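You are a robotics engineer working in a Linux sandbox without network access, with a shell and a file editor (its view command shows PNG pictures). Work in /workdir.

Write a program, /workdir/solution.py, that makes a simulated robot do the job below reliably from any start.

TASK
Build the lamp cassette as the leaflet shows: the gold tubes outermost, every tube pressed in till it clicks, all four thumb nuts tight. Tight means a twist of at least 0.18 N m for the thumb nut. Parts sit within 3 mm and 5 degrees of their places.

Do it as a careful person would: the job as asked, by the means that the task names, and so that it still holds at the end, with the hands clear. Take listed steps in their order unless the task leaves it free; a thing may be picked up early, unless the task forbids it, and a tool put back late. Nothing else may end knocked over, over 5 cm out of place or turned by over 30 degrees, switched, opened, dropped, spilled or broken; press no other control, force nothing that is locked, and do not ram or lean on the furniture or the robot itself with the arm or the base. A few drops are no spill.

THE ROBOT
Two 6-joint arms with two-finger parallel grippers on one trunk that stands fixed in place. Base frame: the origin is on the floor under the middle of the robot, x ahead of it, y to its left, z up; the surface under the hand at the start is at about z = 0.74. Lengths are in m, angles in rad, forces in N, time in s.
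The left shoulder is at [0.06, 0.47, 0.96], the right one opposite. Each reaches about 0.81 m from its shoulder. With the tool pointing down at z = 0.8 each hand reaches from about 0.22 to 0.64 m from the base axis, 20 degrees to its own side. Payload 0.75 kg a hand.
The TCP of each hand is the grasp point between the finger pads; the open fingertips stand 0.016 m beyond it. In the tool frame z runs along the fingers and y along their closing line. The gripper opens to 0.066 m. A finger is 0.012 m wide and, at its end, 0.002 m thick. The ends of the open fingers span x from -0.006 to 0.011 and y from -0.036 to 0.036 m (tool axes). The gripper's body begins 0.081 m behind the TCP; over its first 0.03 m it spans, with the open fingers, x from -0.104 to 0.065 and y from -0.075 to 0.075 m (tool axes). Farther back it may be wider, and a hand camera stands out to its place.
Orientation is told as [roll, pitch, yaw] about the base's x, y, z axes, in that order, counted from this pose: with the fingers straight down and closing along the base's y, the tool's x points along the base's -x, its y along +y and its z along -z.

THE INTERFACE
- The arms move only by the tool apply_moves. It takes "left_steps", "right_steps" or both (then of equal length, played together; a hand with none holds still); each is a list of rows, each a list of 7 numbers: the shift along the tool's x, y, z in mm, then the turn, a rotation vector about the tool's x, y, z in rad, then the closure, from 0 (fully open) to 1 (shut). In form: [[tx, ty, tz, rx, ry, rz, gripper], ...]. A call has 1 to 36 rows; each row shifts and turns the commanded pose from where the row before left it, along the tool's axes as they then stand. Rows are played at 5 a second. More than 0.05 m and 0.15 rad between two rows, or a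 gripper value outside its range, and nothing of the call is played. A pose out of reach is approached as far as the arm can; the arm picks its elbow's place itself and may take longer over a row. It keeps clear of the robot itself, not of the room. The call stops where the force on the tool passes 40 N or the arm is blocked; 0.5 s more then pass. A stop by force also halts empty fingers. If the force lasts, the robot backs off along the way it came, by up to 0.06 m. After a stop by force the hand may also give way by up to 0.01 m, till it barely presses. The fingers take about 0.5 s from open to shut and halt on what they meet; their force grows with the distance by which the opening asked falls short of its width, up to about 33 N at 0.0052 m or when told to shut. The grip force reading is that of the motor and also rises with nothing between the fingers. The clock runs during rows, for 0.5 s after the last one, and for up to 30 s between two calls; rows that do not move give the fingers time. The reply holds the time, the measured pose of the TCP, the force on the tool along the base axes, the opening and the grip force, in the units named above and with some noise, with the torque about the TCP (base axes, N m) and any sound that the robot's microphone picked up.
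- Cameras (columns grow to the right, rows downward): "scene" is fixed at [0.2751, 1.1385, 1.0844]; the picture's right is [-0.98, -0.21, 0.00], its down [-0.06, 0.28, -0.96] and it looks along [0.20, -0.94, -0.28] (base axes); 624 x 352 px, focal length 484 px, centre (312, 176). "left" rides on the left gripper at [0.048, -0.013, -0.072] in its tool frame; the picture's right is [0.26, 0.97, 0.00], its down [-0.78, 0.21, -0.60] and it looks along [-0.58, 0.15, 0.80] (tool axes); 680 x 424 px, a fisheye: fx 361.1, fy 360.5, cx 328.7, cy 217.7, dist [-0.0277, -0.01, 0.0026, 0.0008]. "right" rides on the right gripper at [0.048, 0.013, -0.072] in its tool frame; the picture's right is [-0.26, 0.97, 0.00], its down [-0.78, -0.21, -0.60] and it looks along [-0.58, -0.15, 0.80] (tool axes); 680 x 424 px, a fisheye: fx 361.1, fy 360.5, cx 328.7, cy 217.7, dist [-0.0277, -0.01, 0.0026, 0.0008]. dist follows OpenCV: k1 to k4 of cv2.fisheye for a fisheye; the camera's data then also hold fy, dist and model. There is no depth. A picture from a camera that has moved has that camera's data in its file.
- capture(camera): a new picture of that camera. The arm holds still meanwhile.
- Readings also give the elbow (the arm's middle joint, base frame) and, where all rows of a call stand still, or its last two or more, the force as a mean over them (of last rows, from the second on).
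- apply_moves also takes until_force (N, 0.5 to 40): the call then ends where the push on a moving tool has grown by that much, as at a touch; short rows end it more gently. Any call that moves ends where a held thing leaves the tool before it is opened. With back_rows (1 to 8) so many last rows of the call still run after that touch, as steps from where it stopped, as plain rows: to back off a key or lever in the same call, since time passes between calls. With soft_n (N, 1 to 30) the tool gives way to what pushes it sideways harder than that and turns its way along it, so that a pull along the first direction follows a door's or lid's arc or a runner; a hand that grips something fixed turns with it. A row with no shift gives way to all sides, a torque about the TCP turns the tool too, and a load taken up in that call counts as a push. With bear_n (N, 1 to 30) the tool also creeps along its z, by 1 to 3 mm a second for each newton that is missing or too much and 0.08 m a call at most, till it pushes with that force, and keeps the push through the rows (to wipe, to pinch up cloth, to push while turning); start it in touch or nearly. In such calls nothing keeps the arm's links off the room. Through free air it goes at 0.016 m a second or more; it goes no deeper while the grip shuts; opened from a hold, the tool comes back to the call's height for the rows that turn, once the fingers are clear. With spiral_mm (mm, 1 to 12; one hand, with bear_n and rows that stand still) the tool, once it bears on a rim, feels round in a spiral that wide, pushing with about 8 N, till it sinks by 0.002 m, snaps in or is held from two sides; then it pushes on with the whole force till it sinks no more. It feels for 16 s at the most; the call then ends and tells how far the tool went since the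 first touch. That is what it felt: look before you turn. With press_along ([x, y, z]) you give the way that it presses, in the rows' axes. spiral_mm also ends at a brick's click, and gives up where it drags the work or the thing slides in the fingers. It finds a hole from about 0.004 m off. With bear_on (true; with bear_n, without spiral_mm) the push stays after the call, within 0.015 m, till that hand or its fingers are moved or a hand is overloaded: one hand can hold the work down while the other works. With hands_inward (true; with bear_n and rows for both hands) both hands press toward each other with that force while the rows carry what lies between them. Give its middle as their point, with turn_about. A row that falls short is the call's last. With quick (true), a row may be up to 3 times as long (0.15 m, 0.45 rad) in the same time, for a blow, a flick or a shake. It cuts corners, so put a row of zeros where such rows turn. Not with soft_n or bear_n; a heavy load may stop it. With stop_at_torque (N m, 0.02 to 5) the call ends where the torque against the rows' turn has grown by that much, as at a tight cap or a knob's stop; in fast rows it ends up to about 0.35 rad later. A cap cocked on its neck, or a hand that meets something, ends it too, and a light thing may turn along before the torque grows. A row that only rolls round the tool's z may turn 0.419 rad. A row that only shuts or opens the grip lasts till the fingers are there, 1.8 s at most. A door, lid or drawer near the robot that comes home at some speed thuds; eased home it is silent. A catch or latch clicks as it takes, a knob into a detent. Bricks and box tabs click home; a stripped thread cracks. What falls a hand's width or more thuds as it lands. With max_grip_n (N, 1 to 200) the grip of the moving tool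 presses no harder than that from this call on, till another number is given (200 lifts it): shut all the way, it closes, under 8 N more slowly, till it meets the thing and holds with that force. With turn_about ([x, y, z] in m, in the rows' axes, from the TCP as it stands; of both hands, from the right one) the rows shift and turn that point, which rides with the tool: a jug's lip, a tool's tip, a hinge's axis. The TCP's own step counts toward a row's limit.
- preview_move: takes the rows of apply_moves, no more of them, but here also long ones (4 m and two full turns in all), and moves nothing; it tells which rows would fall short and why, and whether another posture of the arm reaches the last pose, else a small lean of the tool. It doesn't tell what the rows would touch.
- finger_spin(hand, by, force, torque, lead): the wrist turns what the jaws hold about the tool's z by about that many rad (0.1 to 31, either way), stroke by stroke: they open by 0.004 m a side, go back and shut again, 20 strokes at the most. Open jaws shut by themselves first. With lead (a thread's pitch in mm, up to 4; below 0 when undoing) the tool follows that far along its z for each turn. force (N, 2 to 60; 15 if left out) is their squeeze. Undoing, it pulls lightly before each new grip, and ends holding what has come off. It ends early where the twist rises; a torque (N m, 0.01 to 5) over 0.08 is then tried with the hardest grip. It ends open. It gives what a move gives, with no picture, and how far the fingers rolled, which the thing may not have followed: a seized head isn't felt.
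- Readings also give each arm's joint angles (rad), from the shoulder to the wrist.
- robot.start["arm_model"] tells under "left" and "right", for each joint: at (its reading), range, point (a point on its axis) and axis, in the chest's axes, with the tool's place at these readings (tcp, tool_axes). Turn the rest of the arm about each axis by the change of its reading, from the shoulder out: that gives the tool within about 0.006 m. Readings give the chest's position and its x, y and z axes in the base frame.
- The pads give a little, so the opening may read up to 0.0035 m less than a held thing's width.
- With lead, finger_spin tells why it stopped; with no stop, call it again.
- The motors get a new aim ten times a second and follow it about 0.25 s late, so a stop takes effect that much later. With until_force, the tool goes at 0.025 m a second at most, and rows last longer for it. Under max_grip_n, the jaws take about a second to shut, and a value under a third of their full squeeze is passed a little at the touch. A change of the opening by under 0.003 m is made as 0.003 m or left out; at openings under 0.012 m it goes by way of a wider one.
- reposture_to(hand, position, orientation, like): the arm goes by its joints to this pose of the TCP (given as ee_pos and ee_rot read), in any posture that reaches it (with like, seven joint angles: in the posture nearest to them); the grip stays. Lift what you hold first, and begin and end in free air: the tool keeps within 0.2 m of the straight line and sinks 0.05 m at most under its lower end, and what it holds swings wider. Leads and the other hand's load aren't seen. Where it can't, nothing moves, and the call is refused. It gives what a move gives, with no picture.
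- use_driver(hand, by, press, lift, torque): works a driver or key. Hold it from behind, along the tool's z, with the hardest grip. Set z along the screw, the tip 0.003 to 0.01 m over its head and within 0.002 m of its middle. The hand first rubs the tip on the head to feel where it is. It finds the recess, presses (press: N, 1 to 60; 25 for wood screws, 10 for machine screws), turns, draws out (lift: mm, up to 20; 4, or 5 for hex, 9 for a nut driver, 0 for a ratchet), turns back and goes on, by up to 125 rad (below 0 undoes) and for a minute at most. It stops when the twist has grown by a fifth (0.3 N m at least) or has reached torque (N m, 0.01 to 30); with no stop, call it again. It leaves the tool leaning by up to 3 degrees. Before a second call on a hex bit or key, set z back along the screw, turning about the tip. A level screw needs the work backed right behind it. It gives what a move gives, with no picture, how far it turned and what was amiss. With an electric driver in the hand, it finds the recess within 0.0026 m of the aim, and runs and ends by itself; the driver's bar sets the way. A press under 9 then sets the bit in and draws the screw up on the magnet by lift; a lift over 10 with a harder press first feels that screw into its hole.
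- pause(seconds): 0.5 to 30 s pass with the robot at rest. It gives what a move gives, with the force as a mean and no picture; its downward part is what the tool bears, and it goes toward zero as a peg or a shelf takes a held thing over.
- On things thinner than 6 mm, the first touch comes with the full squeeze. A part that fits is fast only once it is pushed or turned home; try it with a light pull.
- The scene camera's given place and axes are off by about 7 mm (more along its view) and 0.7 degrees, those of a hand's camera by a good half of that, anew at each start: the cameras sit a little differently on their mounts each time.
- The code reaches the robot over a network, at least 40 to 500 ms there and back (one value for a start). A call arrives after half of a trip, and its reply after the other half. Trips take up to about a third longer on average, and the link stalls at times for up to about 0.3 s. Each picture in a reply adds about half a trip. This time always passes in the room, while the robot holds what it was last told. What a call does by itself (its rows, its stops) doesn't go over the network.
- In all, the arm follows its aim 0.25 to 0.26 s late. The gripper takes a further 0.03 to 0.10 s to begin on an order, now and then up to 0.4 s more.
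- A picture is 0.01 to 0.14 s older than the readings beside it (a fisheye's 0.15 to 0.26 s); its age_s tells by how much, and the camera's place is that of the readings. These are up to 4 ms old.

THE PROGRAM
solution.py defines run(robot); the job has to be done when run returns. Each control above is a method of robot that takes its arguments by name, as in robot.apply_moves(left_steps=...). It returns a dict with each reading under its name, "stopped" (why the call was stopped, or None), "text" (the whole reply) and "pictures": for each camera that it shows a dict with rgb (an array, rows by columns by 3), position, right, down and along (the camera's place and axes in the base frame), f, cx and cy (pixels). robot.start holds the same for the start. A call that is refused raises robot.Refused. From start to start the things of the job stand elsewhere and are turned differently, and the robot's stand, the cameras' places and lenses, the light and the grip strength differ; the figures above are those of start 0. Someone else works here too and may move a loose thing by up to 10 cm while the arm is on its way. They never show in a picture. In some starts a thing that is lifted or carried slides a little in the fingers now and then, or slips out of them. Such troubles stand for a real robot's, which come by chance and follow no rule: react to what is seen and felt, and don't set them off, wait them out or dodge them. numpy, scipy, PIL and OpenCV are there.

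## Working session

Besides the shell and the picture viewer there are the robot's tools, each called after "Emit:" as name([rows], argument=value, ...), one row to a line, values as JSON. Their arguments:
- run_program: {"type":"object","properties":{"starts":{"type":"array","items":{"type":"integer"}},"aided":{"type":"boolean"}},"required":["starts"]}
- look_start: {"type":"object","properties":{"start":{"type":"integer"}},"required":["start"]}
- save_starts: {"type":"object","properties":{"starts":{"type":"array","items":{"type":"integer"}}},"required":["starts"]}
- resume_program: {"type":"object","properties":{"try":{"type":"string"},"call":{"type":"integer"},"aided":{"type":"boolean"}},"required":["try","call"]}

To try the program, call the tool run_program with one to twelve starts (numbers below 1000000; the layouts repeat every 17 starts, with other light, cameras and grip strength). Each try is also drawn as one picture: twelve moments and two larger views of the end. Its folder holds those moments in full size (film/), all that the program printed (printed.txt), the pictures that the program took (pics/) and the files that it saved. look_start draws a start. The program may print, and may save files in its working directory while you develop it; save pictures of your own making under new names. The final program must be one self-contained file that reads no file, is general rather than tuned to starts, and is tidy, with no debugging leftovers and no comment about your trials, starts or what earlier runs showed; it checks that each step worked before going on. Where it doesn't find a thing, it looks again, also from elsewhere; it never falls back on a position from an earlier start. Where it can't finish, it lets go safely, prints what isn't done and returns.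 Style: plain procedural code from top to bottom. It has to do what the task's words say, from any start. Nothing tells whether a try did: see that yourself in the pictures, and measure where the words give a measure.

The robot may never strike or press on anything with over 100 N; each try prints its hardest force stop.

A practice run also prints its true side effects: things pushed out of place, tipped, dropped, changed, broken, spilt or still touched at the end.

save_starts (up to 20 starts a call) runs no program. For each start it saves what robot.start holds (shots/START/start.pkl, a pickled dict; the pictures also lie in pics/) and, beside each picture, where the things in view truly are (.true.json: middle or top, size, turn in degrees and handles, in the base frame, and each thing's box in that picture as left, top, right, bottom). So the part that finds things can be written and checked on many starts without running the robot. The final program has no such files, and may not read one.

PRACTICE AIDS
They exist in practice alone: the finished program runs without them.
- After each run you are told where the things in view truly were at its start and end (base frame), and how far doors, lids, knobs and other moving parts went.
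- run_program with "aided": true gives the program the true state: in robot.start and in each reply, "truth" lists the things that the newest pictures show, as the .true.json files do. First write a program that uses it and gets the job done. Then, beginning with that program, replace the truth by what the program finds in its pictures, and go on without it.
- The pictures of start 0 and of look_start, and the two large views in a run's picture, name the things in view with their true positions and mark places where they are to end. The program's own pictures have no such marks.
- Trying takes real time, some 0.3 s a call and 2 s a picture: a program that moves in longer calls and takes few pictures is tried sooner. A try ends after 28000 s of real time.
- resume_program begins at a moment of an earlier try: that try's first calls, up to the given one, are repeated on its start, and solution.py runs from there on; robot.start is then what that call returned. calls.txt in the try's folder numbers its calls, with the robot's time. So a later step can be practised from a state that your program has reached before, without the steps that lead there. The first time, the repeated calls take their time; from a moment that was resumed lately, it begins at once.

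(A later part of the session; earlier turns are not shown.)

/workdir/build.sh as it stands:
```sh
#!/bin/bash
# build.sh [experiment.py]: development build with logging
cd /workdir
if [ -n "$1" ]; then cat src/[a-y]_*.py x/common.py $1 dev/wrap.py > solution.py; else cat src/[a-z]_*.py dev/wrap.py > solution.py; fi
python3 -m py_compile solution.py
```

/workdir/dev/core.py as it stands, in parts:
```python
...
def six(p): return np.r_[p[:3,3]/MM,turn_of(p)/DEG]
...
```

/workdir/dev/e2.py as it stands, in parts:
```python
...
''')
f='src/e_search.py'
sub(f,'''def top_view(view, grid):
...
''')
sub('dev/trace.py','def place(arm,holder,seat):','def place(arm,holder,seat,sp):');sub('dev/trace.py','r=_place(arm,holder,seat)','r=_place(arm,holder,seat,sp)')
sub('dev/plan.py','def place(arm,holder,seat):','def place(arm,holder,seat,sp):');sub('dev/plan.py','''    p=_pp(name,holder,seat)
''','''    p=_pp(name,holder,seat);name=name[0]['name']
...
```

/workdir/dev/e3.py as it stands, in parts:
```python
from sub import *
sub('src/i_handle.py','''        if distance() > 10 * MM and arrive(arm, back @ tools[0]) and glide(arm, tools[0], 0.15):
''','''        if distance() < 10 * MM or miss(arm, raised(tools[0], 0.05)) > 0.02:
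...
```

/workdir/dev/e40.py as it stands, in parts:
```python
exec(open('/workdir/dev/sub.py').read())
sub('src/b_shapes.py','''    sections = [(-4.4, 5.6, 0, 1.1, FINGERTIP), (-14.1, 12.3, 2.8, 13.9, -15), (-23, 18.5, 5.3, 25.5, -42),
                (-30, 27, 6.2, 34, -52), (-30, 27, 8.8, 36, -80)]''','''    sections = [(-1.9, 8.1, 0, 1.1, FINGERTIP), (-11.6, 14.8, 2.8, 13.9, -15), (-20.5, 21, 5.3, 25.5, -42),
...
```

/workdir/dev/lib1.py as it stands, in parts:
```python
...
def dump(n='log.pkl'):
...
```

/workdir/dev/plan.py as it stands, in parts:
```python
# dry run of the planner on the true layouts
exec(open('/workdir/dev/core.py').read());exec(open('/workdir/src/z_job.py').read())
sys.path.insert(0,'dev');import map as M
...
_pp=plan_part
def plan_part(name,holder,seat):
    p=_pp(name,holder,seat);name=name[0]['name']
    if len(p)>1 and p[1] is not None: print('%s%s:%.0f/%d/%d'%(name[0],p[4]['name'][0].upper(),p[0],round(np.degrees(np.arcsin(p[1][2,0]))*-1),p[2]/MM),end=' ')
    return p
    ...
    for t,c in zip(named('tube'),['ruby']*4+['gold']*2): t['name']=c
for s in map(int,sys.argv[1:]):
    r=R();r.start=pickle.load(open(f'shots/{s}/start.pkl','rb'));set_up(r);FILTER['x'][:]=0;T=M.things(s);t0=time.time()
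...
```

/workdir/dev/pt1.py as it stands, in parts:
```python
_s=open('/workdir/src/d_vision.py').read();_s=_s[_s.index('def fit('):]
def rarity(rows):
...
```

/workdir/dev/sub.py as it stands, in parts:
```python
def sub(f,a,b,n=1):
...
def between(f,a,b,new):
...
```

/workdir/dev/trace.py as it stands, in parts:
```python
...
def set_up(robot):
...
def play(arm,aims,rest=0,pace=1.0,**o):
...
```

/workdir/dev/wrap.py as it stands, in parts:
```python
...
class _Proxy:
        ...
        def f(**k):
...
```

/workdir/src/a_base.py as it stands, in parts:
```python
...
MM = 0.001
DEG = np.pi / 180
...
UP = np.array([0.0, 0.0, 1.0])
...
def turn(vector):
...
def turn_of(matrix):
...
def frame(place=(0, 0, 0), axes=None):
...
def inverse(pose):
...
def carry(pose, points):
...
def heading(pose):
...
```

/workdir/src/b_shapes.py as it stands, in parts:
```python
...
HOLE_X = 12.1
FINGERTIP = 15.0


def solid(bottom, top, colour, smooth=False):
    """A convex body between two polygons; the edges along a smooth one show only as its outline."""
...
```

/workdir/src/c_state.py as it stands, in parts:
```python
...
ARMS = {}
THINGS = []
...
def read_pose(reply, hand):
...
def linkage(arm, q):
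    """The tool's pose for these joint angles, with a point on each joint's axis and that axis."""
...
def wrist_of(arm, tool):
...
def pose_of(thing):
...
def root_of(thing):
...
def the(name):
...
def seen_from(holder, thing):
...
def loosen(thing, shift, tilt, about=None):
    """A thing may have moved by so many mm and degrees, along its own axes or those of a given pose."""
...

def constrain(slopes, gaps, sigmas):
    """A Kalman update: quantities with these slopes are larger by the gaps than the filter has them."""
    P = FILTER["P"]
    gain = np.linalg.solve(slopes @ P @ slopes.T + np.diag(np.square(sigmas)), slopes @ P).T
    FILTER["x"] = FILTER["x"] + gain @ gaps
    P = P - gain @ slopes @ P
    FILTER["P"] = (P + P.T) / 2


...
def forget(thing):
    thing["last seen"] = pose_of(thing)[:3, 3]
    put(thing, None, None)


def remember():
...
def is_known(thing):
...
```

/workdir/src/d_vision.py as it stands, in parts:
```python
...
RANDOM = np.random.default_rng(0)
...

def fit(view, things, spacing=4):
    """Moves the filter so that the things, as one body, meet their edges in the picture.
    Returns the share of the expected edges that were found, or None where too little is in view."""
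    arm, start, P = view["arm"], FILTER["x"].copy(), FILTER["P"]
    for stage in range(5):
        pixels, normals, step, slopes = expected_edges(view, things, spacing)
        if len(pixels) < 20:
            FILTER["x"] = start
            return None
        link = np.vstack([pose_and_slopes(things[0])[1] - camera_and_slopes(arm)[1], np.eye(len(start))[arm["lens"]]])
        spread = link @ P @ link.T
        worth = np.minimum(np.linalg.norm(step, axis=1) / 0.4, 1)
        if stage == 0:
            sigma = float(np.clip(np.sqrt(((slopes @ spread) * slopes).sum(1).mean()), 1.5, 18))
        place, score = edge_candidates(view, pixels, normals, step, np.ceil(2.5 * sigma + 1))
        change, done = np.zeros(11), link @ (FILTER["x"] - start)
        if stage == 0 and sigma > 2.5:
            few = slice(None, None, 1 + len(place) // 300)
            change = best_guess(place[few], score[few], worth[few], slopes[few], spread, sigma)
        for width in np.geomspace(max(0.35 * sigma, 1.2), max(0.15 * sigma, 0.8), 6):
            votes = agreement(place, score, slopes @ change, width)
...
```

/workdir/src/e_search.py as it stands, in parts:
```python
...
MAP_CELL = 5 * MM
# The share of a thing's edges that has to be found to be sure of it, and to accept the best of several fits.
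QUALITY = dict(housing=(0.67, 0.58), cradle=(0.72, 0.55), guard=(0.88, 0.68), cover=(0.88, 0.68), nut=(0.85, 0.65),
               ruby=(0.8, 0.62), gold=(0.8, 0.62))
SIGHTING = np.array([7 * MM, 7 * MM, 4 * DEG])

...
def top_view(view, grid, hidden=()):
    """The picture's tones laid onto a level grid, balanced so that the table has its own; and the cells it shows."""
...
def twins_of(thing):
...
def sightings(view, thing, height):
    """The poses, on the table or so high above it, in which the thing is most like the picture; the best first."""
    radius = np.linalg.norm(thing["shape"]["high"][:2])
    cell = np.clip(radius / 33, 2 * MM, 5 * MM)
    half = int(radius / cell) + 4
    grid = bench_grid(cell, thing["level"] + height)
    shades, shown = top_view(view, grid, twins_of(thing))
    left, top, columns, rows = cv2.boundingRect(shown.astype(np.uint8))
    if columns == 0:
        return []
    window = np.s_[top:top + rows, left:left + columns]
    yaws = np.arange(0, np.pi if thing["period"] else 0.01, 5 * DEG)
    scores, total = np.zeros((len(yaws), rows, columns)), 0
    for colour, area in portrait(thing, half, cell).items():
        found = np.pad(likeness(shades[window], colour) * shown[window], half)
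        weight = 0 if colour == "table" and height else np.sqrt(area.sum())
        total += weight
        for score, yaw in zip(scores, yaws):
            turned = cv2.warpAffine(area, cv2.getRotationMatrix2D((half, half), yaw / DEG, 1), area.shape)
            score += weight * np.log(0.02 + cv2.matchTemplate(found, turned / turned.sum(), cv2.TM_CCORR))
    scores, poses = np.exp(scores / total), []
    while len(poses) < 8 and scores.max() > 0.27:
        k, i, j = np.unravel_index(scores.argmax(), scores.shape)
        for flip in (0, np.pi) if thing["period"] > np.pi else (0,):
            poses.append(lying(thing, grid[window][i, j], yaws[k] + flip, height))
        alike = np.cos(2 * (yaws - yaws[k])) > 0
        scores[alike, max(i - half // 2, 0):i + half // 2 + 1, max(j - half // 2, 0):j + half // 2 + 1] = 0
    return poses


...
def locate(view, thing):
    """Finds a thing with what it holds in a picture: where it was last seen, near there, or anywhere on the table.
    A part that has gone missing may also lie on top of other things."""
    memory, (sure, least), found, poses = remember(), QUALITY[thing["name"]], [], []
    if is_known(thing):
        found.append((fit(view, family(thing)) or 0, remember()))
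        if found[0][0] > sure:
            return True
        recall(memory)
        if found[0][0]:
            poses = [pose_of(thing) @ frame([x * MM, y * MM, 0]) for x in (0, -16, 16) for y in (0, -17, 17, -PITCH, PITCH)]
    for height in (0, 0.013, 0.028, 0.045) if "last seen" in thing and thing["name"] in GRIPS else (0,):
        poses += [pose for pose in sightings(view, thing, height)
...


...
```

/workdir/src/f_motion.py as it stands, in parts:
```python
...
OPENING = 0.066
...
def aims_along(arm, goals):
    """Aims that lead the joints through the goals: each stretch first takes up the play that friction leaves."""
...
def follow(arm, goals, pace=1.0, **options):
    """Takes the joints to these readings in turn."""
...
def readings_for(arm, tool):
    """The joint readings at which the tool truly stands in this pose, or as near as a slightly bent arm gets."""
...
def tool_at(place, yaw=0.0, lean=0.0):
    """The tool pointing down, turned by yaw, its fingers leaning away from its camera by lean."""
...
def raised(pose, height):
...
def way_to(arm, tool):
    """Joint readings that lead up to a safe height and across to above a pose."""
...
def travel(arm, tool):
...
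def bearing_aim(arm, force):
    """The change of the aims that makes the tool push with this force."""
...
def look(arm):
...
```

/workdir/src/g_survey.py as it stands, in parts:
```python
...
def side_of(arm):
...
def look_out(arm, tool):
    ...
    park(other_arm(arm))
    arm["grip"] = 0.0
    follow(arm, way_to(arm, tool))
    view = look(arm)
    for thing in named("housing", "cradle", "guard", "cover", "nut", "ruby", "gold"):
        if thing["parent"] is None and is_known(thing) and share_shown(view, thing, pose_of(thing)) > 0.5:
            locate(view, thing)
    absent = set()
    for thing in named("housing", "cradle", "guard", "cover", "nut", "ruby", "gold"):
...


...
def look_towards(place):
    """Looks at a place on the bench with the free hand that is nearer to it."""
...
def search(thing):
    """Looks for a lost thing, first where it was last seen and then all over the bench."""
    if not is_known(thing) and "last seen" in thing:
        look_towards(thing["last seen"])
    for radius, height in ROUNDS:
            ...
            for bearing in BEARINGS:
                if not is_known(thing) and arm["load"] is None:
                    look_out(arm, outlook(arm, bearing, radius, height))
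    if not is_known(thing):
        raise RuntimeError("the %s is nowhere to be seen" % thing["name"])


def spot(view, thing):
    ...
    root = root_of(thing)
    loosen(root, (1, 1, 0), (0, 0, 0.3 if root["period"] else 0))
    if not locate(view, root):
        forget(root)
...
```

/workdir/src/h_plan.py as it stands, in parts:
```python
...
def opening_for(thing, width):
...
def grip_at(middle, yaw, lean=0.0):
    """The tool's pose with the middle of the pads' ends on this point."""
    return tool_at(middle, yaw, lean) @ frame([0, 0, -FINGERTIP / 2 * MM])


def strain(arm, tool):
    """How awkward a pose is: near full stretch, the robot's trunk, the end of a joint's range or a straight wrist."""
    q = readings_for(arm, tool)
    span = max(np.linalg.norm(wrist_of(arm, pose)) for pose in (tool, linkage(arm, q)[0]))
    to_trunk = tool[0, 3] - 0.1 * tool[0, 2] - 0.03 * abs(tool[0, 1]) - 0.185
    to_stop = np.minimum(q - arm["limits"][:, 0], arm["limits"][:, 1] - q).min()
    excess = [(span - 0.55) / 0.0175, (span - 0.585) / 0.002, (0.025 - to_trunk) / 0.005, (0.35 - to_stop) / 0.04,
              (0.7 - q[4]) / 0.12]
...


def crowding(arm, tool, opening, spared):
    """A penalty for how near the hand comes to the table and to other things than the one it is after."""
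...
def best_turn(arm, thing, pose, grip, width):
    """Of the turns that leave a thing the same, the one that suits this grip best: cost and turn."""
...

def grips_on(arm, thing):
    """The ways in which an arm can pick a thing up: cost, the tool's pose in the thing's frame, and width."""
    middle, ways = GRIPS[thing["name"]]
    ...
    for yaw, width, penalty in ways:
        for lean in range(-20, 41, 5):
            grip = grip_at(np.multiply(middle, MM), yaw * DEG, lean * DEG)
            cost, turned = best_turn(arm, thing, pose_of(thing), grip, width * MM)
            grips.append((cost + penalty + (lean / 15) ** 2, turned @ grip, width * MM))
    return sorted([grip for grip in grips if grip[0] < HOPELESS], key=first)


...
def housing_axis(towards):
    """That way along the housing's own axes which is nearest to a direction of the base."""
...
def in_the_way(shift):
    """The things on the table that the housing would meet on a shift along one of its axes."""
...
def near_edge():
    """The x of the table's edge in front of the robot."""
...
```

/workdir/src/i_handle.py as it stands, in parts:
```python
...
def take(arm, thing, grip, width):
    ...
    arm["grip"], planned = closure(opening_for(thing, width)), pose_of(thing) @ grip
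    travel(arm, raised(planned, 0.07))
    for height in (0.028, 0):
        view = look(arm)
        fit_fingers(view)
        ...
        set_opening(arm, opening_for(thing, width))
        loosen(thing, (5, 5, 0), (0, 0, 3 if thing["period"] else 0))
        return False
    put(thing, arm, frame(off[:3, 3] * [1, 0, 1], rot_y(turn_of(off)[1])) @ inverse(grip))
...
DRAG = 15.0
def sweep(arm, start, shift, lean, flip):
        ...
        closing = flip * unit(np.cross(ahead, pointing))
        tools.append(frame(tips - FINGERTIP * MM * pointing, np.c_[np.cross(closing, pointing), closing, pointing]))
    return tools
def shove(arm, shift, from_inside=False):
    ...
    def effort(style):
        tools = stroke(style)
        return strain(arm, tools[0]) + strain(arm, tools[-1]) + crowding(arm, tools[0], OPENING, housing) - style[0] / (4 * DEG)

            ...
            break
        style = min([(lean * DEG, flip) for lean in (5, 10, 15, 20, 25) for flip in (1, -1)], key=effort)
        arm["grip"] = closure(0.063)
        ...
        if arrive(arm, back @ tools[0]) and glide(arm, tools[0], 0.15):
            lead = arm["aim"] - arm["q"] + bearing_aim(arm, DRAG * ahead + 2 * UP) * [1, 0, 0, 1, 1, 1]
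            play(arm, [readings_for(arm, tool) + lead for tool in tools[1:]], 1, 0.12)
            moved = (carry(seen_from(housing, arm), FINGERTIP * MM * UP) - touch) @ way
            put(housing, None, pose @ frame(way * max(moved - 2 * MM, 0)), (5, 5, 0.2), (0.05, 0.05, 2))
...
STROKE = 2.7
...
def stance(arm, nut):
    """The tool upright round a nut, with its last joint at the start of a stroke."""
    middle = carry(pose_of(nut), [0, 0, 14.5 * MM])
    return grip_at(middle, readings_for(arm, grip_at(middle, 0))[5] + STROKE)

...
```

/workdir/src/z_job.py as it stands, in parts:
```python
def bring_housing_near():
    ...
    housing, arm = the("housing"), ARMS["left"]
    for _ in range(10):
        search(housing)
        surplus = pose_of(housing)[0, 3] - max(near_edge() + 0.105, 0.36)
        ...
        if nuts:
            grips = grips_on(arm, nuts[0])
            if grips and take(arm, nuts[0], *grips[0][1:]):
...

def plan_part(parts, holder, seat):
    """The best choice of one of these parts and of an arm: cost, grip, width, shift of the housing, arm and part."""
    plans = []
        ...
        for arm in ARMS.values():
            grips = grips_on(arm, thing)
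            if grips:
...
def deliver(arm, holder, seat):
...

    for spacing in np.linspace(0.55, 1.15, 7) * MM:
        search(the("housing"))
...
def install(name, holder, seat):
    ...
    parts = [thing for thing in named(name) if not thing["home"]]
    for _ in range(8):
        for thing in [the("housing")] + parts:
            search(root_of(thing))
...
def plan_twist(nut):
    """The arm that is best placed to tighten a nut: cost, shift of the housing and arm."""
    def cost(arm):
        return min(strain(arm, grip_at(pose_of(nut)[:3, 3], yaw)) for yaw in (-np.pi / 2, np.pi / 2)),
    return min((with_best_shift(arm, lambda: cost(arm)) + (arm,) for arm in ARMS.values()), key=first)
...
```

```bash
cd /workdir && cat dev/core.py dev/p.py dev/s2.py; cat x/trunk.py
```

```text
import glob,pickle,sys,os,time
for _f in sorted(glob.glob('/workdir/src/[a-y]_*.py')): exec(compile(open(_f).read(),_f,'exec'))
np.set_printoptions(precision=2,suppress=True,linewidth=200)
def reset(start):
    ARMS.clear();THINGS.clear();FILTER.update(x=np.zeros(0),P=np.zeros((0,0)))
    for h in HANDS: set_up_arm(start,h)
def pics(run):
    L=pickle.load(open(f'/workdir/runs/{run}/log.pkl','rb'));out=[];last=L[0][1]
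    for e in L[1:]:
        r=e[1]
        if 'left_ee_pos' in r: last=r
        for c,p in r.get('pictures',{}).items(): out.append(dict(tag=e[0],cam=c,pic=p,r=last,truth=r.get('truth')))
    return L[0][1],out
def viewof(e):
    a=ARMS[e['cam']];a['width']=e['r'][e['cam']+'_grip_width'];return make_view(a,e['pic'])
def canvas(view,sc=1.5):
    im=(255*(view['rgb'][:,:,::-1]/255.)**0.7).astype(np.uint8)
    return cv2.resize(im,None,fx=sc,fy=sc,interpolation=cv2.INTER_CUBIC)
def dots(im,view,uv,good=None):
    sc=im.shape[1]/view['size'][0]
    for i,p in enumerate(uv): cv2.circle(im,(int((p[0]+.5)*sc*16-8),int((p[1]+.5)*sc*16-8)),13,(0,255,0) if good is None or good[i]>0.4 else (255,0,255),-1,cv2.LINE_AA,4)
    return im
def sheet(ims,cols,out,rot=True):
    ims=[i[::-1,::-1] if rot else i for i in ims]
    while len(ims)%cols: ims.append(ims[0]*0)
    cv2.imwrite(out,np.vstack([np.hstack(ims[i:i+cols]) for i in range(0,len(ims),cols)]))
def cal(a):
    x=FILTER['x'];return 'off %s sag %s stand %s seat %s %s lens %s'%(x[a['offset']]/DEG,x[a['sag']]/DEG,x[a['stand']]/MM,x[a['seat'][:3]]/MM,x[a['seat'][3:]]/DEG,x[a['lens']]*[1,1,1,1,100])
def load(run,ck):
    global G
    G=pickle.load(open(f'/workdir/runs/{run}/log.pkl','rb'));a,t,f,w=pickle.load(open(f'/workdir/runs/{run}/ck_{ck}.pkl','rb'))
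    ARMS.update(a);THINGS[:]=t;FILTER.update(f);SESSION.update(w);SESSION['heard']=''
def at(i):
    note([x[1] for x in G[:i] if 'left_ee_pos' in x[1]][-1]);cam=G[i][2][1]['camera'];return make_view(ARMS[cam],G[i][1]['pictures'][cam])
def six(p): return np.r_[p[:3,3]/MM,turn_of(p)/DEG]
def relsig(arm,th):
    p,s=pose_and_slopes(th);s=s-camera_and_slopes(arm)[1];s=np.vstack([point_slopes(s,p[:3,3])/MM,s[3:]/DEG]);return np.sqrt(np.diag(s@FILTER['P']@s.T))
def calsig(a):
    x=np.sqrt(np.diag(FILTER['P']));return 'off %s sag %s seat %s %s'%(x[a['offset']]/DEG,x[a['sag']]/DEG,x[a['seat'][:3]]/MM,x[a['seat'][3:]]/DEG)
# p.py run [from] [to] [width]: condensed print of a run's log; only the best fit per thing
import sys,re
run=sys.argv[1];a=int(sys.argv[2]) if len(sys.argv)>2 else 0;b=int(sys.argv[3]) if len(sys.argv)>3 else 1e9;W=int(sys.argv[4]) if len(sys.argv)>4 else 220
n=0;L=[]
for l in open(f'/workdir/runs/{run}/printed.txt'):
    l=l.rstrip();m=re.match(r'\s*[\[<](\d+)',l)
    if m: n=int(m.group(1))
    if not a<=n<=b or 'checkpoint' in l: continue
    if l.startswith('   <'):
        best={}
        for f in l.split('> ',1)[1].split(' | '):
            k,q=f.split()[:2];q=0 if q=='None' else float(q)
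            if k not in best or q>best[k][0]: best[k]=(q,f)
        l='  <%d> '%n+'|'.join(v[1] for v in best.values())
    l=re.sub(r'np.float64|array','',l);l=re.sub(r'\[ +','[',re.sub(r'  +',' ',l));print(l[:W])
exec(open('/workdir/dev/core.py').read())
run,ck,hand=sys.argv[1],sys.argv[2],sys.argv[3]
load(run,ck);arm=ARMS[hand];np.set_printoptions(precision=3)
S,a,t=pickle.load(open(f'runs/{run}/snap.pkl','rb'))
for n in map(int,sys.argv[4:]):
    i=max(k for k in S if k<=n);FILTER['x']=S[i]['x'].copy();print('housing',six(S[i]['T'][0][1]).round(0))
    for j in range(n-3,n+2):
        r=G[j][1]
        if 'left_ee_pos' not in r: continue
        note(r);p=pose_of(arm)
        rows=np.array(G[j][2][1].get(hand+'_steps',[[0]*7]))
        print(j,G[j][2][0],'q',arm['q'],'tips',(carry(p,FINGERTIP*MM*UP)-[0,0,TABLE]).round(4)*1000,'z',p[:3,2].round(2),'y',p[:3,1].round(2),r[hand+'_ft_force'],rows.sum(0)[:6].round(2))
import re
bring_housing_near=sort_tubes=install=tighten_nut=plan_part=plan_twist=lambda *a:None
def run(robot):
    set_up(robot);R=[]
    for hand in ('left',):
        arm=ARMS[hand];here=read_pose(robot.start,hand)
        for z in (0.76,0.84):
          for y in (0.0,0.15,0.25,0.32,0.40,0.48):
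            for lean in (-25,0,25):
                line=[]
                for yaw in (-135,-90,-45,0,45,90):
                    a=tool_at([0.27,y,z],yaw*DEG,lean*DEG);m=tool_at([0.33,y,0.9],yaw*DEG/2,0);steps=[inverse(here)@m,inverse(m)@a]
                    rows=[list(np.r_[s[:3,3]/MM,turn_of(s),0]) for s in steps]+[list(np.r_[a[:3,:3].T@[-4,0,0],0,0,0,0])]*33
                    t=robot.preview_move(left_steps=rows)['text'];f=re.search(r'row (\d+): the arm would meet the robot',t)
                    v=0.27-0.004*(int(f.group(1))-2) if f else np.nan;R.append((y,z,lean,yaw,v,t));line.append(v)
                print(z,y,lean,np.round(np.array(line)*1000))
    print(t);_pk.dump(R,open('trunk.pkl','wb'))
```

```bash
cd /workdir && cat > dev/e41.py <<'EOF'
exec(open('/workdir/dev/sub.py').read())
# 1 finger shift
sub('src/b_shapes.py','FINGERTIP = 15.0\n','FINGERTIP = 15.0\nTIPS = np.array([3, 0, FINGERTIP]) * MM\nPADS = np.array([1.5, 0, FINGERTIP / 2]) * MM\n')
sub('src/h_plan.py','frame([0, 0, -FINGERTIP / 2 * MM])','frame(-PADS)')
sub('src/i_handle.py','''    middle = carry(pose_of(nut), [0, 0, 14.5 * MM])
    return grip_at(middle, readings_for(arm, grip_at(middle, 0))[5] + STROKE)''','''    above = carry(pose_of(nut), [0, 0, 22 * MM])
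    return tool_at(above, readings_for(arm, tool_at(above))[5] + STROKE)''')
sub('src/z_job.py','grip_at(pose_of(nut)[:3, 3], yaw)','tool_at(pose_of(nut)[:3, 3] + 22 * MM * UP, yaw)')
sub('src/i_handle.py','''        tools.append(frame(tips - FINGERTIP * MM * pointing, np.c_[np.cross(closing, pointing), closing, pointing]))''',
'''        tools.append(frame(tips, np.c_[np.cross(closing, pointing), closing, pointing]) @ frame(-TIPS))''')
sub('src/i_handle.py','carry(seen_from(housing, arm), FINGERTIP * MM * UP)','carry(seen_from(housing, arm), TIPS)')
# 2 shove
sub('src/i_handle.py','''        return strain(arm, tools[0]) + strain(arm, tools[-1]) + crowding(arm, tools[0], OPENING, housing) - style[0] / (4 * DEG)''',
'''        return strain(arm, tools[0]) + strain(arm, tools[-1]) + crowding(arm, tools[0], OPENING, housing)''')
sub('src/i_handle.py','for lean in (5, 10, 15, 20, 25) for flip','for lean in (25, 22, 19) for flip')
sub('src/i_handle.py','''            lead = arm["aim"] - arm["q"] + bearing_aim(arm, DRAG * ahead + 2 * UP) * [1, 0, 0, 1, 1, 1]
            play(arm, [readings_for(arm, tool) + lead for tool in tools[1:]], 1, 0.12)''',
'''            goals = [arm["q"] + readings_for(arm, tool) - readings_for(arm, tools[0]) for tool in tools[1:]]
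            lead = bearing_aim(arm, DRAG * ahead + 2 * UP) * [1, 1, 0, 1, 1, 1]
            play(arm, [aim + lead for aim in aims_along(arm, goals)], 1, 0.12)''')
# 3 rarity
sub('src/d_vision.py','def fit(view, things, spacing=4):','''def rarity(normals):
    """More weight for the edges that run in a way in which few others do."""
    share = (np.linalg.svd(normals, full_matrices=False)[0] ** 2).sum(1)
    return np.minimum(share / share.mean(), 3)


def fit(view, things, spacing=4):''')
sub('src/d_vision.py','/ 0.4, 1)\n','/ 0.4, 1) * rarity(normals)\n')
between('src/e_search.py','# The share of a thing','SIGHTING =','''# The share of a thing's edges that has to be found: to be sure of it at once, to accept the best of several fits
# near where it was, and to accept a thing whose place wasn't known.
QUALITY = dict(housing=(0.67, 0.55, 0.65), cradle=(0.72, 0.55, 0.58), guard=(0.88, 0.68, 0.68), cover=(0.88, 0.68, 0.68),
               nut=(0.85, 0.65, 0.65), ruby=(0.8, 0.62, 0.62), gold=(0.8, 0.62, 0.62))
''')
sub('src/e_search.py','''    memory, (sure, least), found, poses = remember(), QUALITY[thing["name"]], [], []
''','''    memory, found, poses = remember(), [], []
    sure, least = QUALITY[thing["name"]][0], QUALITY[thing["name"]][1 if is_known(thing) else 2]
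''')
# 4 last heading
sub('src/c_state.py','''thing["last seen"] = pose_of(thing)[:3, 3]''','''thing["last seen"] = pose_of(thing)''')
sub('src/e_search.py','''    yaws = np.arange(0, np.pi if thing["period"] else 0.01, 5 * DEG)
''','''    former = heading(pose_of(thing) if is_known(thing) else thing.get("last seen", np.eye(4)))
    yaws = former + np.arange(-90, 90, 5 if thing["period"] else 180) * DEG
''')
sub('src/g_survey.py','look_towards(thing["last seen"])','look_towards(thing["last seen"][:3, 3])')
# 5 search with a load
sub('src/g_survey.py','''    arm["grip"] = 0.0
    follow(arm, way_to(arm, tool))
    view = look(arm)
''','''    if arm["load"] is None:
        arm["grip"] = 0.0
    follow(arm, way_to(arm, tool))
    view = look(arm)
''')
sub('src/g_survey.py','if not is_known(thing) and arm["load"] is None:','if not is_known(thing):')
sub('src/e_search.py','''    shades, shown = top_view(view, grid, twins_of(thing))
''','''    shades, shown = top_view(view, grid, twins_of(thing) + [held for held in THINGS if held is view["arm"]["load"]])
''')
# 6 loosen
sub('src/c_state.py','def constrain(','''def may_have_slid(thing, shift):
    loosen(thing, (shift, shift, 0), (0, 0, shift / 4 if thing["period"] else 0))


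def constrain(''')
sub('src/g_survey.py','''    loosen(root, (1, 1, 0), (0, 0, 0.3 if root["period"] else 0))
''','''    may_have_slid(root, 1)
''')
sub('src/g_survey.py','''pose_of(thing)) > 0.5:
''','''pose_of(thing)) > 0.5:
            may_have_slid(thing, 1)
''')
sub('src/i_handle.py','''    travel(arm, raised(planned, 0.07))
''','''    travel(arm, raised(planned, 0.07))
    may_have_slid(root_of(thing), 5)
''')
sub('src/i_handle.py','''        loosen(thing, (5, 5, 0), (0, 0, 3 if thing["period"] else 0))
''','''        may_have_slid(thing, 8)
''')
# 7 lean, 9 variation
sub('src/h_plan.py','''def grips_on(arm, thing):
    """The ways in which an arm can pick a thing up: cost, the tool's pose in the thing's frame, and width."""''',
'''def grips_on(arm, thing, failures):
    """The ways in which an arm can pick a thing up: cost, the tool's pose in the thing's frame, and width.
    After failures the costs are partly drawn by lot, so that another grip gets its turn."""''')
sub('src/h_plan.py','range(-20, 41, 5)','range(-30, 41, 5)')
sub('src/h_plan.py','''            grips.append((cost + penalty + (lean / 15) ** 2, turned @ grip, width * MM))''',
'''            cost += penalty + (lean / 15) ** 2 + (lean / 20) ** 4 + RANDOM.uniform(0, 4 * failures)
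            grips.append((cost, turned @ grip, width * MM))''')
sub('src/z_job.py','def plan_part(parts, holder, seat):','def plan_part(parts, holder, seat, failures):')
sub('src/z_job.py','grips = grips_on(arm, thing)','grips = grips_on(arm, thing, failures)')
sub('src/z_job.py','''    for _ in range(8):
        for thing in [the("housing")] + parts:''','''    for failures in range(8):
        for thing in [the("housing")] + parts:''')
sub('src/z_job.py','plan_part(parts, holder, seat)\n','plan_part(parts, holder, seat, failures)\n')
sub('src/z_job.py','''    for _ in range(10):
        search(housing)''','''    for attempt in range(10):
        search(housing)''')
sub('src/z_job.py','grips_on(arm, nuts[0])','grips_on(arm, nuts[0], attempt // 4)')
# 8 spiral
sub('src/z_job.py','np.linspace(0.55, 1.15, 7)','np.linspace(0.75, 1.6, 7)')
# 10 trunk
between('src/h_plan.py','    q = readings_for(arm, tool)\n    span','    to_stop =','''    q = readings_for(arm, tool)
    read = linkage(arm, q)[0]
    span = max(np.linalg.norm(wrist_of(arm, pose)) for pose in (tool, read))
    to_trunk = read[0, 3] - max(0.226 + 0.1 * read[0, 2] + 0.016 * abs(read[0, 1]), 0.182 + 0.028 * abs(read[0, 1]))
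''')
sub('src/h_plan.py','(0.025 - to_trunk) / 0.005','(0.016 - to_trunk) / 0.003')
sub('dev/plan.py','def plan_part(name,holder,seat):\n    p=_pp(name,holder,seat)','def plan_part(name,holder,seat,f):\n    p=_pp(name,holder,seat,f)')
sub('dev/trace.py','FINGERTIP*MM*UP','TIPS')
EOF
python3 dev/e41.py && ./build.sh && (python3 dev/plan.py 0 1 2 3 4 5 6 7 8 > /tmp/pa.txt 2>&1 & python3 dev/plan.py 9 10 11 12 13 14 15 16 > /tmp/pb.txt 2>&1; wait; cat /tmp/pa.txt /tmp/pb.txt)
```

```text
0: [aside [0.45 0.45]] [aside [0.3  0.35]] [shove l 126 -> [0.36 0.05]] rL:0/0/11 rL:0/0/11 rL:0/0/11 rL:1/-10/11 gL:0/0/11 gL:3/10/11 gR:3/15/38 cL:3/-15/52 cR:0/5/52 nL:9/25/25 nL:0/-5/25 nL:1/-10/25 nL:1/-10/25 TL:7 TL:0 TL:7 [shove l 75 -> [ 0.36 -0.02]] TR:0  6s
1: [aside [0.37 0.46]] [shove l 126 -> [0.41 0.11]] rL:0/0/11 rL:0/0/11 rL:0/0/11 rL:0/5/11 gL:1/5/11 gL:5/-15/11 gR:13/15/11 [shove l 105 -> [0.4 0. ]] cL:0/0/52 cR:0/0/52 nL:0/5/25 nL:0/-5/25 nL:5/20/25 nL:17/20/25 [shove r 120 -> [0.41 0.12]] TL:0 TL:0 TL:0 [shove l 120 -> [0.4 0. ]] TR:0  7s
2: [aside [0.29 0.42]] [shove l 73 -> [0.36 0.06]] rL:0/0/11 rL:0/0/11 rL:0/0/11 rL:1/0/11 gL:0/0/11 gL:1/10/11 gR:3/20/11 cL:0/0/52 cR:1/-10/52 nL:0/-5/25 nL:1/-10/25 nL:1/-10/25 nL:8/25/25 TL:0 TL:0 TR:0 TR:3  6s
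3: [shove l 85 -> [0.38 0.1 ]] rL:0/0/11 rL:0/0/11 rL:0/0/11 rL:0/-5/11 gL:0/0/11 gL:0/5/11 gR:12/10/11 [shove l 90 -> [0.38 0.01]] cL:0/0/52 cR:1/5/52 nL:0/-5/25 nL:0/-5/25 nL:3/20/25 nL:64/35/25 FAIL a nut part or its seat is out of reach 6s
4: [shove l 93 -> [0.41 0.17]] rL:0/0/11 rL:0/0/11 rL:0/0/11 rL:0/0/11 gL:0/5/11 gL:2/0/11 gR:52/35/11 [shove l 90 -> [0.4  0.08]] cL:0/0/52 cR:1/0/52 nL:0/0/25 nL:0/5/25 nL:0/-5/25 nL:11/30/25 TL:0 TL:0 TL:0 [shove l 30 -> [0.39 0.05]] TR:0  6s
5: [aside [0.27 0.34]] [shove l 83 -> [0.36 0.04]] rL:0/0/11 rL:0/0/11 rL:0/0/11 rL:1/5/11 gL:0/0/11 gL:1/10/11 gR:2/15/11 cL:1/10/52 cR:1/5/52 nL:0/-5/25 nL:0/5/25 nL:2/-15/25 nL:14/-20/25 [shove r 45 -> [0.36 0.08]] TL:0 TL:0 TR:0 [shove l 60 -> [0.36 0.02]] TR:0  6s
6: [aside [0.33 0.53]] [shove l 105 -> [0.38 0.04]] rL:0/0/11 rL:0/0/11 rL:0/5/11 rL:1/15/11 gL:0/0/11 gL:4/15/11 gR:3/20/11 cL:0/0/52 cR:0/0/52 nL:0/-5/25 nL:1/-10/25 nL:1/-10/25 nL:18/30/25 TL:0 TL:0 TR:0 TR:0  6s
7: [aside [0.32 0.55]] [aside [0.27 0.42]] [shove l 83 -> [0.36 0.1 ]] rL:0/0/11 rL:0/-5/11 rL:1/-10/11 rL:1/-10/11 gL:0/0/11 gL:0/0/11 gR:12/10/11 [shove l 90 -> [0.36 0.01]] cL:0/0/52 cR:1/-10/52 nL:1/-10/25 nL:1/-15/25 nL:4/-20/25 nL:17/25/25 [shove r 60 -> [0.36 0.07]] TL:0 TL:0 TR:0 [shove l 45 -> [0.36 0.03]] TR:0  6s
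8: [aside [0.3  0.29]] [aside [0.3  0.36]] [shove l 86 -> [0.36 0.08]] rL:0/0/11 rL:0/0/11 rL:0/0/11 rL:0/-5/11 gL:0/0/11 gL:0/0/11 gR:10/-25/11 cL:0/-5/52 cR:2/0/52 nL:0/-5/25 nL:1/-10/25 nL:1/-10/25 nL:5/20/25 TL:0 TL:0 TR:0 [shove l 75 -> [0.37 0.01]] TR:0  7s
9: [aside [0.34 0.54]] [shove l 122 -> [0.39 0.1 ]] rL:0/0/11 rL:0/0/11 rL:0/0/11 rL:0/0/11 gL:1/10/11 gL:1/5/11 gR:13/5/11 [shove l 120 -> [ 0.39 -0.02]] cR:12/-15/52 [shove l 60 -> [ 0.39 -0.08]] cL:10/0/52 [shove r 45 -> [ 0.39 -0.03]] nL:16/20/25 [shove r 150 -> [0.39 0.12]] nL:0/-5/25 nL:1/-10/25 nL:1/-10/25 TL:0 TL:0 TL:0 [shove l 180 -> [ 0.39 -0.06]] TR:0  10s
10: [shove l 76 -> [0.41 0.1 ]] rL:0/0/11 rL:0/0/11 rL:0/0/11 rL:0/5/11 gL:2/0/11 gL:10/5/11 gR:15/20/11 [shove l 75 -> [0.41 0.02]] cL:0/0/52 cR:7/-10/52 nL:0/-5/25 nL:0/-5/25 nL:4/20/25 nL:16/20/25 [shove r 105 -> [0.4  0.13]] TL:0 TL:0 TL:0 [shove l 135 -> [ 0.41 -0.01]] TR:0  6s
11: [shove l 124 -> [0.37 0.08]] rL:0/0/11 rL:0/0/11 rL:0/0/11 rL:0/0/11 gL:0/5/11 gL:1/5/11 gR:8/25/38 cL:2/-15/52 cR:11/-5/52 [shove l 75 -> [0.34 0.01]] nL:16/25/25 [shove r 75 -> [0.37 0.08]] nL:1/-5/25 nL:1/-10/25 nL:1/-10/25 TL:0 TR:50 TL:2 [shove l 30 -> [0.36 0.05]] TR:0  7s
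12: [shove l 111 -> [0.41 0.15]] rL:0/0/11 rL:0/0/11 rL:0/0/11 rL:0/0/11 gL:1/5/11 gL:3/5/11 gR:32/30/38 [shove l 150 -> [0.44 0.  ]] cL:0/0/52 cR:1/0/52 nL:0/5/25 nL:0/-5/25 nL:12/-10/25 [shove r 105 -> [0.42 0.11]] nL:10/25/25 TL:0 TL:0 TR:0 [shove l 270 -> [ 0.47 -0.16]] TR:1  7s
13: [aside [0.35 0.45]] [shove l 122 -> [0.36 0.02]] rL:0/0/11 rL:0/0/11 rL:0/5/11 rL:1/10/11 gL:0/0/11 gL:3/10/11 gR:1/10/11 cL:0/0/52 cR:0/0/52 nL:0/-5/25 nL:1/-10/25 nL:4/20/25 nL:20/30/25 [shove r 30 -> [0.36 0.05]] TL:0 TL:0 TR:0 TR:5  6s
14: [aside [0.37 0.28]] [aside [0.37 0.35]] [shove l 101 -> [0.42 0.09]] rL:1/10/11 rL:0/0/11 rL:0/0/11 rL:0/0/11 gL:3/10/11 gL:3/5/11 gR:12/5/11 [shove l 120 -> [ 0.41 -0.03]] cL:15/-10/52 [shove r 150 -> [0.42 0.12]] cR:17/20/52 [shove l 75 -> [0.41 0.04]] nL:17/25/25 [shove r 75 -> [0.42 0.12]] nL:0/-5/25 nL:0/-5/25 nL:0/-5/25 TL:0 TL:0 TL:0 [shove l 195 -> [ 0.41 -0.08]] TR:0  9s
15: [shove l 35 -> [0.36 0.15]] rL:0/-5/11 rL:1/-10/11 rL:1/-10/11 rL:2/-15/11 gL:0/0/11 gL:0/0/11 gR:13/5/11 [shove l 150 -> [0.36 0.  ]] cR:11/-10/52 [shove l 60 -> [ 0.36 -0.06]] cL:1/5/52 nL:15/15/25 [shove r 165 -> [0.36 0.11]] nL:2/-15/25 nL:3/-20/25 nL:4/-20/25 TL:6 TR:11 TL:0 [shove r 60 -> [0.36 0.17]] TL:2  9s
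16: [shove l 39 -> [0.36 0.07]] rL:0/0/11 rL:0/0/11 rL:0/-5/11 rL:1/-10/11 gL:2/-15/11 gL:0/0/11 gR:9/20/38 cL:3/5/52 cR:9/0/52 [shove l 30 -> [0.36 0.04]] nL:11/30/25 nL:1/-10/25 nL:1/-15/25 nL:1/-15/25 TL:6 TL:11 TL:0 [shove l 60 -> [ 0.36 -0.02]] TR:0  7s
```

```bash
cd /workdir && cat > /tmp/why.py <<'EOF'
import sys
src=open('/workdir/dev/plan.py').read()
src=src.replace("for s in map(int,sys.argv[1:]):",'''
def parts_of(arm,tool):
    q=readings_for(arm,tool);read=linkage(arm,q)[0]
    return 'pos %s span %.3f trunk %.3f stop %.2f q4 %.2f q5 %.2f strain %.1f'%(tool[:3,3],np.linalg.norm(wrist_of(arm,tool)),read[0, 3] - max(0.226 + 0.1 * read[0, 2] + 0.016 * abs(read[0, 1]), 0.182 + 0.028 * abs(read[0, 1])),np.minimum(q - arm["limits"][:, 0], arm["limits"][:, 1] - q).min(),q[4],q[5],strain(arm,tool))
_pp2=plan_part
def plan_part(n,holder,seat,f):
    p=_pp2(n,holder,seat,f)
    if p[0]>19:
        cost,grip,width,shift,arm,th=p;goal=pose_of(holder)@seat
        if shift is not None: goal=frame(pose_of(the('housing'))[:3,:3]@shift)@goal
        t=goal@best_turn(arm,th,goal,grip,width)[1]@grip
        print('\\n   pick',parts_of(arm,pose_of(th)@grip),'crowd %.1f'%crowding(arm,pose_of(th)@grip,opening_for(th,width),th),'\\n   put',parts_of(arm,t),'shift',shift,'housing',six(pose_of(the('housing'))),'blocked',[t['name'] for t in in_the_way(housing_axis([0,side_of(arm),0])*0.2)])
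    return p
def tighten(arm,nut):
    c=plan_twist(nut)[0];print('T%s:%.0f'%(arm['name'][0].upper(),c),end=' ')
    if c>8: print('\\n   ',parts_of(arm,tool_at(pose_of(nut)[:3,3]+22*MM*UP,np.pi/2)),'housing',six(pose_of(the('housing'))),'edge',near_edge())
    return True
for s in map(int,sys.argv[1:]):''')
exec(src)
EOF
python3 /tmp/why.py 3 4 11 12 13 15 16
```

```text
3: [shove l 85 -> [0.38 0.1 ]] rL:0/0/11 rL:0/0/11 rL:0/0/11 rL:0/-5/11 gL:0/0/11 gL:0/5/11 gR:12/10/11 [shove l 90 -> [0.38 0.01]] cL:0/0/52 cR:1/5/52 nL:0/-5/25 nL:0/-5/25 nL:3/20/25 nL:64/35/25 
   pick pos [0.63 0.1  0.76] span 0.573 trunk 0.354 stop 0.11 q4 0.57 q5 0.21 strain 38.9 crowd 0.0 
   put pos [ 0.45 -0.04  0.81] span 0.539 trunk 0.198 stop 0.34 q4 0.61 q5 0.81 strain 0.7 shift [-0.06 -0.   -0.  ] housing [375.  10. 740.   0.   0. -90.] blocked ['cradle']
FAIL a nut part or its seat is out of reach 6s
4: [shove l 93 -> [0.41 0.17]] rL:0/0/11 rL:0/0/11 rL:0/0/11 rL:0/0/11 gL:0/5/11 gL:2/0/11 gR:52/35/11 
   pick pos [ 0.63 -0.14  0.76] span 0.564 trunk 0.348 stop 0.15 q4 0.67 q5 0.93 strain 25.5 crowd 0.0 
   put pos [0.4  0.07 0.8 ] span 0.534 trunk 0.144 stop 0.34 q4 0.57 q5 -0.80 strain 1.2 shift [-0.09 -0.   -0.  ] housing [411.41 165.15 740.     0.     0.    80.  ] blocked ['cover']
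[shove l 90 -> [0.4  0.08]] cL:0/0/52 cR:1/0/52 nL:0/0/25 nL:0/5/25 nL:0/-5/25 nL:11/30/25 TL:0 TL:0 TL:0 [shove l 30 -> [0.39 0.05]] TR:0  6s
11: [shove l 124 -> [0.37 0.08]] rL:0/0/11 rL:0/0/11 rL:0/0/11 rL:0/0/11 gL:0/5/11 gL:1/5/11 gR:8/25/38 cL:2/-15/52 cR:11/-5/52 [shove l 75 -> [0.34 0.01]] nL:16/25/25 [shove r 75 -> [0.37 0.08]] nL:1/-5/25 nL:1/-10/25 nL:1/-10/25 TL:0 TR:50 
    pos [0.24 0.04 0.81] span 0.541 trunk -0.005 stop 0.40 q4 1.19 q5 -0.33 strain 50.4 housing [366.76  78.37 740.     0.     0.   -19.  ] edge 0.25
TL:2 [shove l 30 -> [0.36 0.05]] TR:0  8s
12: [shove l 111 -> [0.41 0.15]] rL:0/0/11 rL:0/0/11 rL:0/0/11 rL:0/0/11 gL:1/5/11 gL:3/5/11 gR:32/30/38 
   pick pos [ 0.53 -0.06  0.76] span 0.550 trunk 0.255 stop 0.23 q4 0.79 q5 1.16 strain 9.7 crowd 0.0 
   put pos [0.44 0.   0.8 ] span 0.534 trunk 0.160 stop 0.36 q4 0.80 q5 1.15 strain 0.0 shift [0.15 0.   0.  ] housing [412.04 151.82 740.     0.     0.   -79.  ] blocked ['guard']
[shove l 150 -> [0.44 0.  ]] cL:0/0/52 cR:1/0/52 nL:0/5/25 nL:0/-5/25 nL:12/-10/25 [shove r 105 -> [0.42 0.11]] nL:10/25/25 TL:0 TL:0 TR:0 [shove l 270 -> [ 0.47 -0.16]] TR:1  7s
13: [aside [0.35 0.45]] [shove l 122 -> [0.36 0.02]] rL:0/0/11 rL:0/0/11 rL:0/5/11 rL:1/10/11 gL:0/0/11 gL:3/10/11 gR:1/10/11 cL:0/0/52 cR:0/0/52 nL:0/-5/25 nL:1/-10/25 nL:4/20/25 nL:20/30/25 
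   pick pos [0.3  0.4  0.76] span 0.268 trunk 0.041 stop 0.40 q4 0.72 q5 -2.66 strain 1.1 crowd 0.0 
   put pos [ 0.45 -0.05  0.81] span 0.549 trunk 0.178 stop 0.32 q4 0.64 q5 0.05 strain 0.9 shift [-0.03 -0.   -0.  ] housing [360.46  19.37 740.     0.     0.   -85.  ] blocked ['cradle']
[shove r 30 -> [0.36 0.05]] TL:0 TL:0 TR:0 TR:5  6s
15: [shove l 35 -> [0.36 0.15]] rL:0/-5/11 rL:1/-10/11 rL:1/-10/11 rL:2/-15/11 gL:0/0/11 gL:0/0/11 gR:13/5/11 [shove l 150 -> [0.36 0.  ]] cR:11/-10/52 [shove l 60 -> [ 0.36 -0.06]] cL:1/5/52 nL:15/15/25 [shove r 165 -> [0.36 0.11]] nL:2/-15/25 nL:3/-20/25 nL:4/-20/25 TL:6 TR:11 
    pos [0.25 0.03 0.81] span 0.536 trunk 0.006 stop 0.42 q4 1.17 q5 -0.36 strain 11.5 housing [359.21 107.4  740.     0.     0.   179.  ] edge 0.165
TL:0 [shove r 60 -> [0.36 0.17]] TL:2  9s
16: [shove l 39 -> [0.36 0.07]] rL:0/0/11 rL:0/0/11 rL:0/-5/11 rL:1/-10/11 gL:2/-15/11 gL:0/0/11 gR:9/20/38 cL:3/5/52 cR:9/0/52 [shove l 30 -> [0.36 0.04]] nL:11/30/25 nL:1/-10/25 nL:1/-15/25 nL:1/-15/25 TL:6 TL:11 
    pos [ 0.25 -0.03  0.81] span 0.539 trunk 0.006 stop 0.27 q4 1.18 q5 -2.78 strain 16.2 housing [359.48  44.69 740.     0.     0.    -1.  ] edge 0.21000000000000002
TL:0 [shove l 60 -> [ 0.36 -0.02]] TR:0  7s
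```

```bash
cd /workdir && cat > x/trunk2.py <<'EOF'
import re
bring_housing_near=sort_tubes=install=tighten_nut=plan_part=plan_twist=lambda *a:None
def run(robot):
    set_up(robot);R=[]
    arm=ARMS['left'];here=read_pose(robot.start,'left')
    for y in (0.06,0.3):
        for lean in (0,20):
          for z in (0.76,0.78,0.79,0.80,0.81,0.82,0.84,0.86,0.9):
                line=[]
                for yaw in (-180,-90,0):
                    a=tool_at([0.29,y,z],yaw*DEG,lean*DEG);m=tool_at([0.33,y,0.9],yaw*DEG/2,0);steps=[inverse(here)@m,inverse(m)@a]
                    rows=[list(np.r_[s[:3,3]/MM,turn_of(s),0]) for s in steps]+[list(np.r_[a[:3,:3].T@[-4,0,0],0,0,0,0])]*33
                    t=robot.preview_move(left_steps=rows)['text'];f=re.search(r'row (\d+): the arm would meet the robot',t)
                    v=0.29-0.004*(int(f.group(1))-2) if f else np.nan;R.append((y,z,lean,yaw,v,t));line.append(v)
                print(y,lean,z,np.round(np.array(line)*1000))
    _pk.dump(R,open('trunk.pkl','wb'))
EOF
./build.sh x/trunk2.py
```

```text
(no output)
```

Emit:
run_program(starts=[117], aided=true)

```text
start 117: the program ran to its end; ended at 31 s after 108 calls; force stops 0; side effects: none; picture: runs/042_start117/film.png
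truly, at the start (base frame, m): cassette housing middle [0.325, 0.153, 0.771], turned 179.0 degrees; wire guard middle [0.407, -0.073, 0.753], turned 84.0 degrees; end cover middle [0.426, 0.629, 0.75], turned -66.0 degrees; end cover middle [0.363, -0.325, 0.75], turned -157.0 degrees; gold quartz tube middle [0.33, 0.402, 0.761], turned -84.0 degrees; ruby quartz tube middle [0.297, 0.398, 0.761], turned -84.0 degrees; ruby quartz tube middle [0.364, 0.406, 0.761], turned -84.0 degrees; ruby quartz tube middle [0.466, 0.417, 0.761], turned -84.0 degrees; ruby quartz tube middle [0.398, 0.409, 0.761], turned -84.0 degrees; gold quartz tube middle [0.432, 0.413, 0.761], turned -84.0 degrees; thumb nut middle [0.21, 0.402, 0.749], turned -114.0 degrees; thumb nut middle [0.23, 0.479, 0.749], turned -161.0 degrees; thumb nut middle [0.51, 0.266, 0.749], turned -135.0 degrees; thumb nut middle [0.203, 0.315, 0.749], turned 39.0 degrees; lamp cradle middle [0.383, 0.408, 0.749], turned -84.0 degrees; cassette leaflet middle [0.662, 0.065, 0.873], turned -95.0 degrees
truly, at the end (base frame, m): cassette housing middle [0.325, 0.153, 0.771], turned 179.0 degrees; wire guard middle [0.407, -0.073, 0.753], turned 84.0 degrees; end cover middle [0.426, 0.629, 0.75], turned -66.0 degrees; end cover middle [0.363, -0.325, 0.75], turned -157.0 degrees; gold quartz tube middle [0.33, 0.402, 0.761], turned -84.0 degrees; ruby quartz tube middle [0.297, 0.398, 0.761], turned -84.0 degrees; ruby quartz tube middle [0.364, 0.406, 0.761], turned -84.0 degrees; ruby quartz tube middle [0.466, 0.417, 0.761], turned -84.0 degrees; ruby quartz tube middle [0.398, 0.409, 0.761], turned -84.0 degrees; gold quartz tube middle [0.432, 0.413, 0.761], turned -84.0 degrees; thumb nut middle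 [0.21, 0.402, 0.749], turned -114.0 degrees; thumb nut middle [0.23, 0.479, 0.749], turned -161.0 degrees; thumb nut middle [0.51, 0.266, 0.749], turned -135.0 degrees; thumb nut middle [0.203, 0.315, 0.749], turned 39.0 degrees; lamp cradle middle [0.383, 0.408, 0.749], turned -84.0 degrees; cassette leaflet middle [0.662, 0.065, 0.873], turned -95.0 degrees
0.06 0 0.76 [nan nan nan]
0.06 0 0.78 [nan nan nan]
0.06 0 0.79 [nan nan nan]
0.06 0 0.8 [nan nan nan]
0.06 0 0.81 [nan nan nan]
0.06 0 0.82 [nan nan nan]
0.06 0 0.84 [nan nan nan]
0.06 0 0.86 [nan nan nan]
0.06 0 0.9 [nan nan nan]
0.06 20 0.76 [nan nan nan]
0.06 20 0.78 [nan nan nan]
0.06 20 0.79 [nan nan nan]
0.06 20 0.8 [nan nan nan]
0.06 20 0.81 [nan nan nan]
0.06 20 0.82 [nan nan nan]
0.06 20 0.84 [nan nan nan]
0.06 20 0.86 [nan nan nan]
0.06 20 0.9 [nan nan nan]
0.3 0 0.76 [198. 242. 226.]
0.3 0 0.78 [198. 230. 198.]
0.3 0 0.79 [194. 226. 194.]
0.3 0 0.8 [190. 226. 186.]
0.3 0 0.81 [186. 222. 186.]
0.3 0 0.82 [182. 218. 182.]
0.3 0 0.84 [174. 206. 178.]
0.3 0 0.86 [nan nan nan]
0.3 0 0.9 [nan nan nan]
0.3 20 0.76 [178. 246. 258.]
0.3 20 0.78 [178. 230. 254.]
0.3 20 0.79 [178. 230. 214.]
0.3 20 0.8 [178. 226. 210.]
0.3 20 0.81 [178. 226. 198.]
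0.3 20 0.82 [178. 218. 190.]
0.3 20 0.84 [178. 210. 178.]
0.3 20 0.86 [nan nan nan]
0.3 20 0.9 [nan nan nan]
   <0> finger 0.87 [0. 0. 0.] | finger 0.87 [0. 0. 0.] | finger 0.87 [0. 0. 0.] | finger 0.87 [0. 0. 0.] | finger 0.87 [0. 0. 0.] | finger 0.87 [0. 0. 0.] | finger 0.87 [0. 0. 0.] | finger 0.95 [0. 0. 0.] | finger 0.95 [0. 0. 0.] | finger 0.95 [0. 0. 0.] | finger 0.95 [0. 0. 0.] | finger 0.95 [0. 0. 0.] | finger 0.95 [0. 0. 0.] | finger 0.95 [0. 0. 0.]
calls 109 pictures 1 real 61 cpu 2
```

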